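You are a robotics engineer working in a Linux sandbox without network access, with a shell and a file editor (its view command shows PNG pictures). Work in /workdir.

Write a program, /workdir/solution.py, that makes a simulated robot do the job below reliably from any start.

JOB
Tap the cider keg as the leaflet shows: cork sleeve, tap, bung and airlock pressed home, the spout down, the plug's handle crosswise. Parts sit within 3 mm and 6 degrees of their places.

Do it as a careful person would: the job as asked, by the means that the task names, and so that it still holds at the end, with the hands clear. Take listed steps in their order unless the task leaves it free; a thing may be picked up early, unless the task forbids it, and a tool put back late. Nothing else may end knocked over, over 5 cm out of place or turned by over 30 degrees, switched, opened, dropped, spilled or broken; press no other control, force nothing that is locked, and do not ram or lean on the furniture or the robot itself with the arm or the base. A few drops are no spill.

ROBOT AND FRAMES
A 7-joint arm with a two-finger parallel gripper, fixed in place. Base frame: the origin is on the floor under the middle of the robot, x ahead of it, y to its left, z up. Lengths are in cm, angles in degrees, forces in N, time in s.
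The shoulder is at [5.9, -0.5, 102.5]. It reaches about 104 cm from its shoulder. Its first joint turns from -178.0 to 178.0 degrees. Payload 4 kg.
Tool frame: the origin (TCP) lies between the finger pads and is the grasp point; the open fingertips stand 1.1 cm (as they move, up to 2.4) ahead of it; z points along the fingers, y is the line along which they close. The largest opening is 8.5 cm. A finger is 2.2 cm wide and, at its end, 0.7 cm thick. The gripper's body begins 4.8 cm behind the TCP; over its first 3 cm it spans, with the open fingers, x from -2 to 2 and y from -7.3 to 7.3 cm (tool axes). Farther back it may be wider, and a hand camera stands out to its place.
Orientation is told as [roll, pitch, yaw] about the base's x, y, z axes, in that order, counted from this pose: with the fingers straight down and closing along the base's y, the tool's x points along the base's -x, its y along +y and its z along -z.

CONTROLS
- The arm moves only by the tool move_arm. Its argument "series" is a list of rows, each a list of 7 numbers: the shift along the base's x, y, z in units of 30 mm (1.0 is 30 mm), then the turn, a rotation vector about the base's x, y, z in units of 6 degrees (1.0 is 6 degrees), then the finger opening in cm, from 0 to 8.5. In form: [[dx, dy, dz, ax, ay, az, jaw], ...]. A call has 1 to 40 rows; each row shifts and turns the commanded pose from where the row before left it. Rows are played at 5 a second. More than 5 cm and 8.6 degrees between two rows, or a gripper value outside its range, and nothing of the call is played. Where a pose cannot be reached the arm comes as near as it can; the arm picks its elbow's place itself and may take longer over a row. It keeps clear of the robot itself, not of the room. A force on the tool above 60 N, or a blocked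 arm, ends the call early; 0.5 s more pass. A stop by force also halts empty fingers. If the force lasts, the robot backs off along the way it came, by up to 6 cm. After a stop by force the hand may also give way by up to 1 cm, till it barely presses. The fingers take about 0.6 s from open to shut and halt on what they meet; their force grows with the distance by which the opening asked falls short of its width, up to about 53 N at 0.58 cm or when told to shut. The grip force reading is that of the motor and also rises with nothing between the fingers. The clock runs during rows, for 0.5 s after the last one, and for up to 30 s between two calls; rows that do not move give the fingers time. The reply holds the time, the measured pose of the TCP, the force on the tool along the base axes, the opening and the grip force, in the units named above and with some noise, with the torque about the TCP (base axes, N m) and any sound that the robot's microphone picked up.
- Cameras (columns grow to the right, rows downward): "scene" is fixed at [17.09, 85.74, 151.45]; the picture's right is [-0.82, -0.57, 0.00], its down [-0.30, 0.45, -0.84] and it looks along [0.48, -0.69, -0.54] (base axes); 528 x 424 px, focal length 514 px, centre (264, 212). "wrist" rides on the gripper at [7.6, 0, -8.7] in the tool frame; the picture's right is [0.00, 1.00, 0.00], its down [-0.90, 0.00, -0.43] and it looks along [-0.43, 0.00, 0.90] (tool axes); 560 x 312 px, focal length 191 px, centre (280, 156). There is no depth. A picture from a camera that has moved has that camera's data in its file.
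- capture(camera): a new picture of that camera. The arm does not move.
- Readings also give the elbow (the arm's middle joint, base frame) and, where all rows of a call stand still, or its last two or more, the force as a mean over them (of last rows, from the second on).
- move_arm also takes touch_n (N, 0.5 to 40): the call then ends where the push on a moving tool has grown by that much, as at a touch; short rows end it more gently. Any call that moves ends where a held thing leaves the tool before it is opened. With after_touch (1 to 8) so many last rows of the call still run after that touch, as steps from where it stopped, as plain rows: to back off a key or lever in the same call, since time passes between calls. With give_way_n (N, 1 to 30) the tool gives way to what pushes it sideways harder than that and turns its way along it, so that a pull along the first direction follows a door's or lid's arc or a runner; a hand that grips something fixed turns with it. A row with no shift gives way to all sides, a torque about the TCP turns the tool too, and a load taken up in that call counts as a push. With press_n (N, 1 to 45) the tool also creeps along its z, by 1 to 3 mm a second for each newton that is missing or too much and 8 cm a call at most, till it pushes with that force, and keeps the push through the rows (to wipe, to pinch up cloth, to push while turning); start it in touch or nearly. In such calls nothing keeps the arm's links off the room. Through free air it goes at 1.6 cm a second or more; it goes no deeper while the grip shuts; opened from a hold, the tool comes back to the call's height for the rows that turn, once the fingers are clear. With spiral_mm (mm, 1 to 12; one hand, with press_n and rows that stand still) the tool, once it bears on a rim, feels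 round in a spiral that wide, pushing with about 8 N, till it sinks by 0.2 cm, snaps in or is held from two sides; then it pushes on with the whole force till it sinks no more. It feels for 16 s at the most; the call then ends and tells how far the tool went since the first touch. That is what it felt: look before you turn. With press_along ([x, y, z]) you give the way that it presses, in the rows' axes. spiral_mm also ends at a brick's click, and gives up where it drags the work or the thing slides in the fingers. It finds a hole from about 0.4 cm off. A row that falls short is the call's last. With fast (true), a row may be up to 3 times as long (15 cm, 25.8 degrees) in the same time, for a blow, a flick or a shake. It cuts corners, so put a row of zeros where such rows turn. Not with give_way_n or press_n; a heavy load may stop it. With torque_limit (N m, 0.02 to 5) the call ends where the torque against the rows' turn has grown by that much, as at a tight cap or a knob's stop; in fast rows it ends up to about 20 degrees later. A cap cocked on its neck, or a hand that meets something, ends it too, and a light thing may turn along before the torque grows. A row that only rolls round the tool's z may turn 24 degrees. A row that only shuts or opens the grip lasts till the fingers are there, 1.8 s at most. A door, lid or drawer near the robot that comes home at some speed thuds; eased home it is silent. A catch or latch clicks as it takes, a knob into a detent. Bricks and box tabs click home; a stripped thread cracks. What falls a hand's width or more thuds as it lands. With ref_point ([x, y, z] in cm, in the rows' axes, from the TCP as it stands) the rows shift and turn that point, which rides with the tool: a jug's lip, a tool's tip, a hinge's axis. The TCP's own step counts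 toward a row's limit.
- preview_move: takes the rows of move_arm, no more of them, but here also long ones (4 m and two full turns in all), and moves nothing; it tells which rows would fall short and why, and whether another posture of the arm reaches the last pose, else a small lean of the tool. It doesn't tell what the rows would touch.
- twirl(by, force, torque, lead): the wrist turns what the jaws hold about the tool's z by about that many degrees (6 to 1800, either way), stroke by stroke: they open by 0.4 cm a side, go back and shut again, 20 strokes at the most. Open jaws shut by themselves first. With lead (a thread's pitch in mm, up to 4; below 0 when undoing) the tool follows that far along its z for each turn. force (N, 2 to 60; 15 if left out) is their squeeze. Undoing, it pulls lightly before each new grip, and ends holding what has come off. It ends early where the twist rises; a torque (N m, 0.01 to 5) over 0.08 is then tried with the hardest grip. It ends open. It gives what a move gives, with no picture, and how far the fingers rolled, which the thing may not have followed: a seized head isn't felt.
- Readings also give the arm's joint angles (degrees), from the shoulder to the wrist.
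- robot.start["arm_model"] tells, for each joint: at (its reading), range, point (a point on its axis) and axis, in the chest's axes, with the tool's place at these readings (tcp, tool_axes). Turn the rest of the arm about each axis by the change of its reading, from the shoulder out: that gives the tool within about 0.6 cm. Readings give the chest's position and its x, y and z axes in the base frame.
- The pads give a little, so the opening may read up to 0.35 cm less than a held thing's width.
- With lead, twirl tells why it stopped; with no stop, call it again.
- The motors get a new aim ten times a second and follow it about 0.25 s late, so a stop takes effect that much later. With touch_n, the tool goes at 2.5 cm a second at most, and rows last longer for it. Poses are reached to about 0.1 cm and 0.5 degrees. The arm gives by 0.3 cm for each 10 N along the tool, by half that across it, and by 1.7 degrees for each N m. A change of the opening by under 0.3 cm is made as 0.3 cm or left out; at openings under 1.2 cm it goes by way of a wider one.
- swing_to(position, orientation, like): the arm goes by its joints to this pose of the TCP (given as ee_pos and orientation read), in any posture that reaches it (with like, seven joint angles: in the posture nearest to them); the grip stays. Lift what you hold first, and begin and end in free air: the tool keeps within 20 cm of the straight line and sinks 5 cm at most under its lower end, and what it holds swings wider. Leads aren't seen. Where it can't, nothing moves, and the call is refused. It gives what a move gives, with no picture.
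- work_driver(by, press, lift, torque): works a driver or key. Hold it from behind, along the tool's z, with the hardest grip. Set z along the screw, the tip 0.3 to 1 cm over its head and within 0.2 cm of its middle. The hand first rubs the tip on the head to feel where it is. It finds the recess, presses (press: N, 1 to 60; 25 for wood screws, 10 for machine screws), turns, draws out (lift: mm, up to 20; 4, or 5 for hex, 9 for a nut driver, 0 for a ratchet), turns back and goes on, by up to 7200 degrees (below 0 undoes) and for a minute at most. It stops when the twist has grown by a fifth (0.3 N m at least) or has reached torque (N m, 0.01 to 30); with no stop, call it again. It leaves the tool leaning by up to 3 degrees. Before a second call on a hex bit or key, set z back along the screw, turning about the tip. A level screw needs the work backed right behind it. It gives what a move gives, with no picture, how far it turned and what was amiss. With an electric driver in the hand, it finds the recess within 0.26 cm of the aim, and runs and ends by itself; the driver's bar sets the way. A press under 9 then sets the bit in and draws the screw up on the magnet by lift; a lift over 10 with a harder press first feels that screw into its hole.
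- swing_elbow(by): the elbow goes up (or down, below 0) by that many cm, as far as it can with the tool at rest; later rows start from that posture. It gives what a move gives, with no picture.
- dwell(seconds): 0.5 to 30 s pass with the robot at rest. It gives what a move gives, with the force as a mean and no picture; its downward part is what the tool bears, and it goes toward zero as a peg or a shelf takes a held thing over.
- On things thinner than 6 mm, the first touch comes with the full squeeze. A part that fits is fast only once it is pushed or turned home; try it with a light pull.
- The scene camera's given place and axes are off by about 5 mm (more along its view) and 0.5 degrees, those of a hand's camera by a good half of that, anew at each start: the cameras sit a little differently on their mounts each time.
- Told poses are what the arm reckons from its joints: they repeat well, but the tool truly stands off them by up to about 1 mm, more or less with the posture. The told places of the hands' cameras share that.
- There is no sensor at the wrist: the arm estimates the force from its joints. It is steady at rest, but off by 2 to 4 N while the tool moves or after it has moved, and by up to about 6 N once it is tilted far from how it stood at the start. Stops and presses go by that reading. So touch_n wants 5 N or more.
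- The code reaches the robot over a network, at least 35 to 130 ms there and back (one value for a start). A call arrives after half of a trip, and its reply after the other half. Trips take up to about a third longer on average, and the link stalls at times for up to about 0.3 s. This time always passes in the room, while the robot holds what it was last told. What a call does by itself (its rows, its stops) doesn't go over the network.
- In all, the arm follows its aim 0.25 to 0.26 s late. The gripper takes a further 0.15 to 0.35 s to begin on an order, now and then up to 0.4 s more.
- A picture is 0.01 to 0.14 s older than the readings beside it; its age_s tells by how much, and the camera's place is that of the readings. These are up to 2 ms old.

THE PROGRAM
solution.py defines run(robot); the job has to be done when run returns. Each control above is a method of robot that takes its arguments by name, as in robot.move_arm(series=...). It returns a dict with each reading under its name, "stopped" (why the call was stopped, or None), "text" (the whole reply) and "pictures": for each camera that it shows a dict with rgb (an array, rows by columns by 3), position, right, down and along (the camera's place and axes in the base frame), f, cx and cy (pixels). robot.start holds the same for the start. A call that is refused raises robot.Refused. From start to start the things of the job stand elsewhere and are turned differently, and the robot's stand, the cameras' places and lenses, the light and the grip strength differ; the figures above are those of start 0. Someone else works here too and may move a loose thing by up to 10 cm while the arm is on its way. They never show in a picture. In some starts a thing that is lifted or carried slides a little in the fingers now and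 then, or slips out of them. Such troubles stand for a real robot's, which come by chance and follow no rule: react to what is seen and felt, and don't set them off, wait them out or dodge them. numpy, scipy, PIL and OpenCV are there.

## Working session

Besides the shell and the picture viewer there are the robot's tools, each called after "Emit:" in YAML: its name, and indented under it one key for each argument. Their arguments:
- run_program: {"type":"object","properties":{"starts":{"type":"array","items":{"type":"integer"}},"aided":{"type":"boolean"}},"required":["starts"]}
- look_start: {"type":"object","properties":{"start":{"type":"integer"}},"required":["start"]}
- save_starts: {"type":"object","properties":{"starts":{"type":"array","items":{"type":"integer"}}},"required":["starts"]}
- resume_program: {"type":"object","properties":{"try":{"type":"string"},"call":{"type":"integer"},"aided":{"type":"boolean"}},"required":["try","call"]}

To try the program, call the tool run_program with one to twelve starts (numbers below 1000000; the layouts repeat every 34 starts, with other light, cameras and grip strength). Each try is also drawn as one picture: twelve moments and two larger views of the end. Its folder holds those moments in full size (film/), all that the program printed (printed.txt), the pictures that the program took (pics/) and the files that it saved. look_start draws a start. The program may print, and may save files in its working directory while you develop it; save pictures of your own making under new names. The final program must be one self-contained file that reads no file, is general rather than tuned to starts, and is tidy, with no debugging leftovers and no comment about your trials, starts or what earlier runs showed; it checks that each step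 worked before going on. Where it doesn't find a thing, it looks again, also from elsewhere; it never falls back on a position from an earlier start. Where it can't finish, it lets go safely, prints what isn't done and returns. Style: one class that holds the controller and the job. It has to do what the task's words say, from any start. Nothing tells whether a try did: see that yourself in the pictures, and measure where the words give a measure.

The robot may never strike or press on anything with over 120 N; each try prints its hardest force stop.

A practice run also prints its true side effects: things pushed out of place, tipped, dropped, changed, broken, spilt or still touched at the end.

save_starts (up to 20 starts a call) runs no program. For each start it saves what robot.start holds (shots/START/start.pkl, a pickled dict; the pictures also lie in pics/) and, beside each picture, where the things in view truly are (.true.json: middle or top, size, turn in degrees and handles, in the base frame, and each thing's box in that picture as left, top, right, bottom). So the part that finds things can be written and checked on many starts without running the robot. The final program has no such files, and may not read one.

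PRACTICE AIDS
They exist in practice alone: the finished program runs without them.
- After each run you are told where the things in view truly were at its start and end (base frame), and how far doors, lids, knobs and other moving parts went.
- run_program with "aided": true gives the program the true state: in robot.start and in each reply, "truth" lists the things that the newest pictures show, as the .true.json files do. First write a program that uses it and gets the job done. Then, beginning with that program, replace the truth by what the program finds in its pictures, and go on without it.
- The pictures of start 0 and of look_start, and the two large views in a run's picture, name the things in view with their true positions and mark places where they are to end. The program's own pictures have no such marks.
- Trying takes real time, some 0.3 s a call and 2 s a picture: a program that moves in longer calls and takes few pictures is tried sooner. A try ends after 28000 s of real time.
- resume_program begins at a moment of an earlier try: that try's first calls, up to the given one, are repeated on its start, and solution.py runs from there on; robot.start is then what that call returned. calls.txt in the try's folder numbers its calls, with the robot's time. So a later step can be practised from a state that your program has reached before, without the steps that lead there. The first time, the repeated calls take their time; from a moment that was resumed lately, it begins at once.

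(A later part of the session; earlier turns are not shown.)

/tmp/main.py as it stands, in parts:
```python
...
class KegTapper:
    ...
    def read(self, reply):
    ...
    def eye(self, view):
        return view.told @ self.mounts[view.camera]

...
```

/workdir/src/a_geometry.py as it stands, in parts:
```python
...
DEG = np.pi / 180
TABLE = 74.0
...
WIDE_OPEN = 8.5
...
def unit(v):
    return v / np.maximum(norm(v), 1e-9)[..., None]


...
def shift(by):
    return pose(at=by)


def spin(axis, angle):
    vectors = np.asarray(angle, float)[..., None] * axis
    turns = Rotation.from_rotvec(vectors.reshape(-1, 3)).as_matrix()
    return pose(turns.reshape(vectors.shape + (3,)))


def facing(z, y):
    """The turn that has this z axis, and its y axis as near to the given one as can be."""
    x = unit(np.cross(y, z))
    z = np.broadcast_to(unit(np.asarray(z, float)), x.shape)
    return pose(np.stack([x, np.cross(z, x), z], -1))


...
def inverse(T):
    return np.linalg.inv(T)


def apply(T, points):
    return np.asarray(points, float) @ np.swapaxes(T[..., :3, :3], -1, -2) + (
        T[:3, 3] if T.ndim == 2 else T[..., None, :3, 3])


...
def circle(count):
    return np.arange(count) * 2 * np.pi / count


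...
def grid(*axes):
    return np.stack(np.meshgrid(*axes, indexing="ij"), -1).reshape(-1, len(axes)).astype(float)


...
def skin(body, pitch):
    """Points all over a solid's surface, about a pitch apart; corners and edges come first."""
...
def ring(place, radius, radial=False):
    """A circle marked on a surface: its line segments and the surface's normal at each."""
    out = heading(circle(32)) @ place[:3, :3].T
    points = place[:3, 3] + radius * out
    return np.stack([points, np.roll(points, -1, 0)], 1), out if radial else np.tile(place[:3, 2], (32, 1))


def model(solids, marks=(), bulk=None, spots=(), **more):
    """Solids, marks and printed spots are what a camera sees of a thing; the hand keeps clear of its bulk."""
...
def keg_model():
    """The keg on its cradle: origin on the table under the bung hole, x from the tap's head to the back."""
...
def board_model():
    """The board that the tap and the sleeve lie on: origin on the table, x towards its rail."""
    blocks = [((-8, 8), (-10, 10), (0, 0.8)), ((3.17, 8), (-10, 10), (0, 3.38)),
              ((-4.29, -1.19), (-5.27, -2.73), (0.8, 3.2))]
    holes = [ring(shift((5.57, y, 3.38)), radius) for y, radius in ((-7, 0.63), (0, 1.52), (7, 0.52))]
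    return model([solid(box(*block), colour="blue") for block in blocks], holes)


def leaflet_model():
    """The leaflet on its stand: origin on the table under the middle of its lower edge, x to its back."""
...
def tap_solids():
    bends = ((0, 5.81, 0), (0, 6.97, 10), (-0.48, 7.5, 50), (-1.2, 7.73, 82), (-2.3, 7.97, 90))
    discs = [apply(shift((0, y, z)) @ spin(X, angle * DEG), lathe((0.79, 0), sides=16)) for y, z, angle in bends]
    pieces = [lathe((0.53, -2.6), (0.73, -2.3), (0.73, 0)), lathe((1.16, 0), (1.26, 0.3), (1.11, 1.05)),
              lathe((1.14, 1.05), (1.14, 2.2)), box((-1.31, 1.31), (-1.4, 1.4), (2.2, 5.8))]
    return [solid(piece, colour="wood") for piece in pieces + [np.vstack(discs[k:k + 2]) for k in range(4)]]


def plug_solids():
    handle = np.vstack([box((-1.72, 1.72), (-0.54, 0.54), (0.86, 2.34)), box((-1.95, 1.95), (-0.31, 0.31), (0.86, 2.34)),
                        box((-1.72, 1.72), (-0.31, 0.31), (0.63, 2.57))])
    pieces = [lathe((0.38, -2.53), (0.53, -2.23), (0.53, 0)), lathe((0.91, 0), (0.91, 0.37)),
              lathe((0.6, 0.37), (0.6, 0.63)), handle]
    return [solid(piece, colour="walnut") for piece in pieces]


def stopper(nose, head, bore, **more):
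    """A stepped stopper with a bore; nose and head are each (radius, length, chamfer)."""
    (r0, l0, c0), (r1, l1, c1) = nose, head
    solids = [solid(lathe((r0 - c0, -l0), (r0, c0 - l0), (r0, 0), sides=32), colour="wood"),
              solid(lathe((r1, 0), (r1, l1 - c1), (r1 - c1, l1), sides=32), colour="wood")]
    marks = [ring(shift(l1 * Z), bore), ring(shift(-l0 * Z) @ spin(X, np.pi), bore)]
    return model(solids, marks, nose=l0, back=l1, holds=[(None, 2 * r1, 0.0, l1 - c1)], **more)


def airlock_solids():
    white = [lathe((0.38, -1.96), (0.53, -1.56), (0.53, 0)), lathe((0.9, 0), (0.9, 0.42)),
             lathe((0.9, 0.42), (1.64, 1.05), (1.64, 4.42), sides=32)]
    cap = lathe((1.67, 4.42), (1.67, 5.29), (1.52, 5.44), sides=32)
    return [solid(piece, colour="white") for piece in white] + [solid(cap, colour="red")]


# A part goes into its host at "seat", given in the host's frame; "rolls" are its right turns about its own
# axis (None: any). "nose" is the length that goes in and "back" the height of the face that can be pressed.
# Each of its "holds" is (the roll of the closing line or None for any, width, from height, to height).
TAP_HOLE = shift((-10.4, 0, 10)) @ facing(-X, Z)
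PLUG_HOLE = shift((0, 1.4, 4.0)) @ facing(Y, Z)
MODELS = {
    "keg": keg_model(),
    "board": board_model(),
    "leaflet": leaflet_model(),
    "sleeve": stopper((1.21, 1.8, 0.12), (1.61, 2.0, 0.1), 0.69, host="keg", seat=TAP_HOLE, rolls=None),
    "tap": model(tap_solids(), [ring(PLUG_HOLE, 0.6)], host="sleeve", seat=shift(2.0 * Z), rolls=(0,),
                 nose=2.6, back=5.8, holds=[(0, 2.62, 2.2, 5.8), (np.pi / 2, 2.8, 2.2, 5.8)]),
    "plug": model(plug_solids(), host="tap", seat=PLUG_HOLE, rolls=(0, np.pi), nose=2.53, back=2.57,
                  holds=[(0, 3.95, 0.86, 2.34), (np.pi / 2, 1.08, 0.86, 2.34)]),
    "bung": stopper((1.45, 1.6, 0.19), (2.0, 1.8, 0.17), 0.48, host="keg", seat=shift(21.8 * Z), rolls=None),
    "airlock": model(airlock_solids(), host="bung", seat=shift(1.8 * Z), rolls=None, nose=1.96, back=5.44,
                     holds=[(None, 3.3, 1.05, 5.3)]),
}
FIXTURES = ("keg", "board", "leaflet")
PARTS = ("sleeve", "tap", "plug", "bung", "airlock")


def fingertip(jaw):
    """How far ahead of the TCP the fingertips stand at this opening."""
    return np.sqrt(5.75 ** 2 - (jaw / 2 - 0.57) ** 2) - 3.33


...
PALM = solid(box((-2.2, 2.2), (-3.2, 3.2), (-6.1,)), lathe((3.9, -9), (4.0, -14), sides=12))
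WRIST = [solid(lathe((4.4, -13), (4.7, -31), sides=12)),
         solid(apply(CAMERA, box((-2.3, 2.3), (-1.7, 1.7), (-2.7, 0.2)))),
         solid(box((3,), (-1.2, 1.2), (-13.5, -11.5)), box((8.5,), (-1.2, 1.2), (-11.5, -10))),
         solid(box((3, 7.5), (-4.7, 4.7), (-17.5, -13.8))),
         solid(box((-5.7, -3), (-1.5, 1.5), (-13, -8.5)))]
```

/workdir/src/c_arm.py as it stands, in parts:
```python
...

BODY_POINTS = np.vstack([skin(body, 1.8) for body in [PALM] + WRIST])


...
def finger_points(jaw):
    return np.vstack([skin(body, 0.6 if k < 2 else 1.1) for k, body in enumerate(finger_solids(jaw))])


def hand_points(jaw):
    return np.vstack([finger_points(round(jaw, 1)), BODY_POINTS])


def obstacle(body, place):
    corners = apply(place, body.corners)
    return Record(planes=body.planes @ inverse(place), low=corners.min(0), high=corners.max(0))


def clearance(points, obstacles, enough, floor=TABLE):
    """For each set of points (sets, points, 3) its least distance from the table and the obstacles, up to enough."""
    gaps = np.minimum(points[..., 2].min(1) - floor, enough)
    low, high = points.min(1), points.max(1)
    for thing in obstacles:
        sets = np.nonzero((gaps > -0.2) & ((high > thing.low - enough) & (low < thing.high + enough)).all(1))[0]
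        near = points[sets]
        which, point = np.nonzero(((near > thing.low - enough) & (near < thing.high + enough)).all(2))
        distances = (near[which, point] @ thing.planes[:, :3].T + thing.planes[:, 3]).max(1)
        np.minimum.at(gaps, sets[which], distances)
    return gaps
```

View /tmp/o.png

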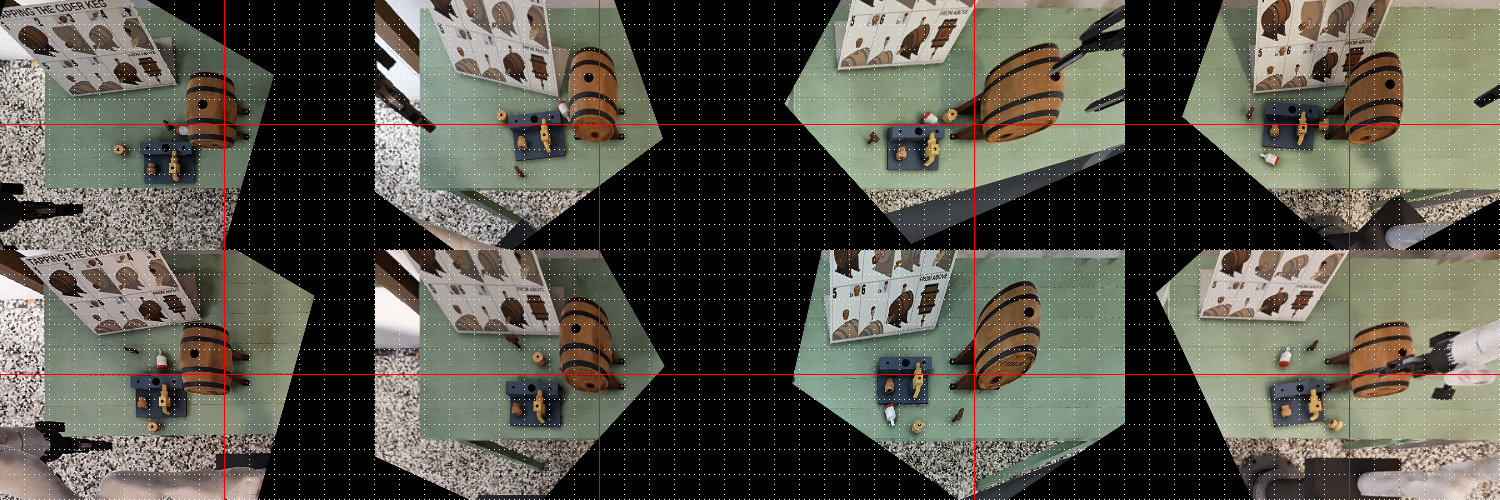

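```bash
cd /workdir && python - <<'EOF'
p='src/a_geometry.py'; s=open(p).read()
s=s.replace('''    return model(solids, marks, nose=l0, back=l1, holds=[(None, 2 * r1, 0.0, l1 - c1)], **more)''',
'''    return model(solids, marks, nose=l0, back=l1, holds=[(None, 2 * r1, 0.0, l1 - c1)], rolls=None, **more)''')
a=s.index('# A part goes into its host'); b=s.index('FIXTURES = ')
s=s[:a]+'''# A part goes into its host at "seat", given in the host's frame; "rolls" are its right turns about its own
# axis (None: any). "nose" is the length that goes in and "back" the height of the face that can be pressed.
# Each of its "holds" is (the roll of the closing line or None for any, width, from height, to height), and
# each of its "rests" the (tilt, roll), in degrees, at which it can be laid down; the better ones come first.
TAP_HOLE = shift((-10.4, 0, 10)) @ facing(-X, Z)
PLUG_HOLE = shift((0, 1.4, 4.0)) @ facing(Y, Z)
MODELS = {
    "keg": keg_model(),
    "board": board_model(),
    "leaflet": leaflet_model(),
    "sleeve": stopper((1.21, 1.8, 0.12), (1.61, 2.0, 0.1), 0.69, host="keg", seat=TAP_HOLE, rests=[(0, 0), (90, 0)]),
    "tap": model(tap_solids(), [ring(PLUG_HOLE, 0.6)], host="sleeve", seat=shift(2.0 * Z), rolls=(0,),
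                 nose=2.6, back=5.8, rests=[(90, 0), (90, 180)],
                 holds=[(0, 2.62, 2.2, 5.8), (np.pi / 2, 2.8, 2.2, 5.8), (None, 2.45, 0.1, 1.5)]),
    "plug": model(plug_solids(), host="tap", seat=PLUG_HOLE, rolls=(0, np.pi), nose=2.53, back=2.57, rests=[(95, 90)],
                  holds=[(0, 3.95, 0.7, 2.5), (np.pi / 2, 1.08, 0.7, 2.5)]),
    "bung": stopper((1.45, 1.6, 0.19), (2.0, 1.8, 0.17), 0.48, host="keg", seat=shift(21.8 * Z), rests=[(0, 0), (90, 0)]),
    "airlock": model(airlock_solids(), host="bung", seat=shift(1.8 * Z), rolls=None, nose=1.96, back=5.44,
                     rests=[(90, 0)], holds=[(None, 3.3, 1.05, 5.3)]),
}
'''+s[b:]
open(p,'w').write(s)
p='src/c_arm.py'; s=open(p).read()
s=s.replace('''BODY_POINTS = np.vstack([skin(body, 1.8) for body in [PALM] + WRIST])
''','''BODY_POINTS = np.vstack([points + 0.5 * unit(points - points.mean(0))
                         for points in (skin(body, 1.8) for body in [PALM] + WRIST)])
''')
open(p,'w').write(s)
EOF
cat > src/d_grasps.py <<'EOF'


# ---------------------------------------------------------------- ways to hold a part

HOVER = 5.0
STANDOFF = 1.5
ROOMY, TIGHT = 0.9, 0.2


def own_turns(name):
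    """The turns about its axis after which a part looks the same."""
    return spin(Z, MODELS[name].rolls or circle(24))


def hold(name, tools, width, costs):
    """Those poses of the tool, in a part's frame, to which the hand can come and shut on this width."""
    opening = min(width + 1.4, WIDE_OPEN)
    part = [obstacle(body, np.eye(4)) for body in MODELS[name].solids]
    for back, jaw, needed in ((0, width + 0.35, 0.03), (0, opening, 0.3), (1.5, opening, 0.3), (3, opening, 0.3)):
        clear = clearance(tools @ shift(-back * Z), hand_points(jaw), part, 0.5, floor=-np.inf) > needed
        tools, costs = tools[clear], costs[clear]
    return Record(tools=tools, costs=costs, width=width, opening=opening)


@lru_cache(maxsize=None)
def holds(name):
    """All the ways to hold a part: across its axis, or by its two ends, which only serves to move it."""
    shape, found = MODELS[name], []
    for rank, (roll, width, low, high) in enumerate(shape.holds):
        rolls = [roll, roll + np.pi] if roll is not None else circle(16) if shape.rolls else [0]
        roll, lean, flip, height, depth = grid(rolls, np.arange(0, 181, 15) * DEG, (0, np.pi),
                                               np.linspace(low, high, 5)[1:], (0.5, 0.9, 1.4)).T
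        tools = (spin(Z, roll - np.pi / 2) @ shift(height[:, None] * Z) @ spin(Y, np.pi - lean) @ spin(Z, flip)
                 @ shift((depth - fingertip(width))[:, None] * Z))
        line = apply(inverse(tools), np.linspace(low, high, 30)[:, None] * Z)
        gripped = ((np.abs(line[..., 0]) < 1.05) & (line[..., 2] < fingertip(width) - 0.15)).mean(1) * (high - low)
        costs = 2 * rank + 2.5 * np.maximum(0, 1.8 - gripped) + 0.5 * (1.4 - depth) * np.sin(lean)
        found.append(hold(name, tools[gripped > 0.7], width, costs[gripped > 0.7]))
    length = shape.nose + shape.back
    if length < WIDE_OPEN - 0.8:
        roll, flip, depth = grid(circle(12) if shape.rolls else [0], (0, np.pi), (0.6, 1.0)).T
        tools = (spin(Z, roll) @ shift((shape.back - length / 2) * Z) @ facing(X, Z) @ spin(Z, flip)
                 @ shift((depth - fingertip(length))[:, None] * Z))
        found.append(hold(name, tools, length, 4 - depth))
    return [way for way in found if len(way.tools)]


def pushes(name):
    """Poses of the tool, in a part's frame, at which the fingertips bear on the middle of its back."""
    jaw = {"sleeve": 1.2, "tap": 1.8}.get(name, 0.0)
    roll, lean, flip = grid(circle(4) if MODELS[name].rolls else [0], np.arange(0, 61, 15) * DEG, (0, np.pi)).T
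    edge = -1.1 * (lean > 0) * np.cos(flip)
    tools = (spin(Z, roll) @ shift(MODELS[name].back * Z) @ spin(Y, np.pi - lean) @ spin(Z, flip)
             @ shift(edge[:, None] * X - fingertip(jaw) * Z))
    return Record(tools=tools, costs=4 * lean, width=jaw, opening=jaw)


def give(tool, force):
    """How far the arm gives under a force on the tool."""
    return 0.015 * (force + (force @ tool[:3, 2]) * tool[:3, 2])
EOF
python - <<'EOF'
p='/workdir/src/c_arm.py'; s=open(p).read()
a=s.index('def clearance')
s=s[:a]+'''def clearance(poses, points, obstacles, enough, floor=TABLE):
    """For each pose of a cloud of points its least distance from the table and the obstacles, up to enough."""
    if len(poses) > 200:
        return np.concatenate([clearance(half, points, obstacles, enough, floor) for half in np.array_split(poses, 2)])
    clouds = apply(poses, points)
    gaps = np.minimum(clouds[..., 2].min(1) - floor, enough)
    low, high = clouds.min(1), clouds.max(1)
    for thing in obstacles:
        sets = np.nonzero((gaps > -0.2) & ((high > thing.low - enough) & (low < thing.high + enough)).all(1))[0]
        near = clouds[sets]
        which, point = np.nonzero(((near > thing.low - enough) & (near < thing.high + enough)).all(2))
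        distances = (near[which, point] @ thing.planes[:, :3].T + thing.planes[:, 3]).max(1)
        np.minimum.at(gaps, sets[which], distances)
    return gaps
'''
open(p,'w').write(s)
EOF
cat > /tmp/t_h.py <<'EOF'
from lib import *
print(len(hand_points(4.0)),len(BODY_POINTS))
for n in PARTS:
    t=time.time(); H=holds(n); print(n,[(len(h.tools),h.width,h.costs.min().round(2)) for h in H],round(time.time()-t,1),len(MODELS[n].skin))
    p=pushes(n); part=[obstacle(b,np.eye(4)) for b in MODELS[n].solids]
    print(apply(p.tools,finger_points(p.width))[...,2].min(1)[:10]-MODELS[n].back, clearance(shift(.3*Z)@p.tools,hand_points(p.width),part,.5,-99))
EOF
cd /tmp; OMP_NUM_THREADS=1 python t_h.py
```

```text
1014 440
sleeve [(302, 3.22, np.float64(0.0)), (4, 3.8, np.float64(3.0))] 0.2 260
[ 0.  0.  0.  0.  0.  0.  0.  0. -0. -0.] [0.3 0.3 0.3 0.3 0.3 0.3 0.3 0.3 0.3 0.3]
tap [(560, 2.62, np.float64(0.0)), (328, 2.8, np.float64(2.0)), (1400, 2.45, np.float64(5.0))] 2.4 315
[ 0.  0. -0. -0. -0. -0. -0. -0.  0.  0.] [-0.32 -0.32 -0.33 -0.33 -0.3  -0.32 -0.3  -0.25 -0.3  -0.26  0.12  0.11  0.11  0.11  0.11  0.11  0.11  0.11  0.11  0.11 -0.32 -0.32 -0.33 -0.33 -0.3  -0.32 -0.3  -0.25 -0.3  -0.26  0.11  0.12  0.11
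  0.11  0.11  0.11  0.11  0.11  0.11  0.11]
plug [(608, 3.95, np.float64(0.0)), (298, 1.08, np.float64(2.0)), (48, 5.1, np.float64(3.0))] 0.6 215
[0. 0. 0. 0. 0. 0. 0. 0. 0. 0.] [0.3 0.3 0.3 0.3 0.3 0.3 0.3 0.3 0.3 0.3 0.3 0.3 0.3 0.3 0.3 0.3 0.3 0.3 0.3 0.3 0.3 0.3 0.3 0.3 0.3 0.3 0.3 0.3 0.3 0.3 0.3 0.3 0.3 0.3 0.3 0.3 0.3 0.3 0.3 0.3]
bung [(304, 4.0, np.float64(0.42)), (4, 3.4000000000000004, np.float64(3.0))] 0.1 356
[-0. -0. -0. -0.  0.  0. -0. -0.  0.  0.] [0.3 0.3 0.3 0.3 0.3 0.3 0.3 0.3 0.3 0.3]
airlock [(296, 3.3, np.float64(0.0)), (4, 7.4, np.float64(3.0))] 0.2 448
[ 0.  0.  0.  0. -0. -0.  0. -0. -0. -0.] [0.3 0.3 0.3 0.3 0.3 0.3 0.3 0.3 0.3 0.3]
```

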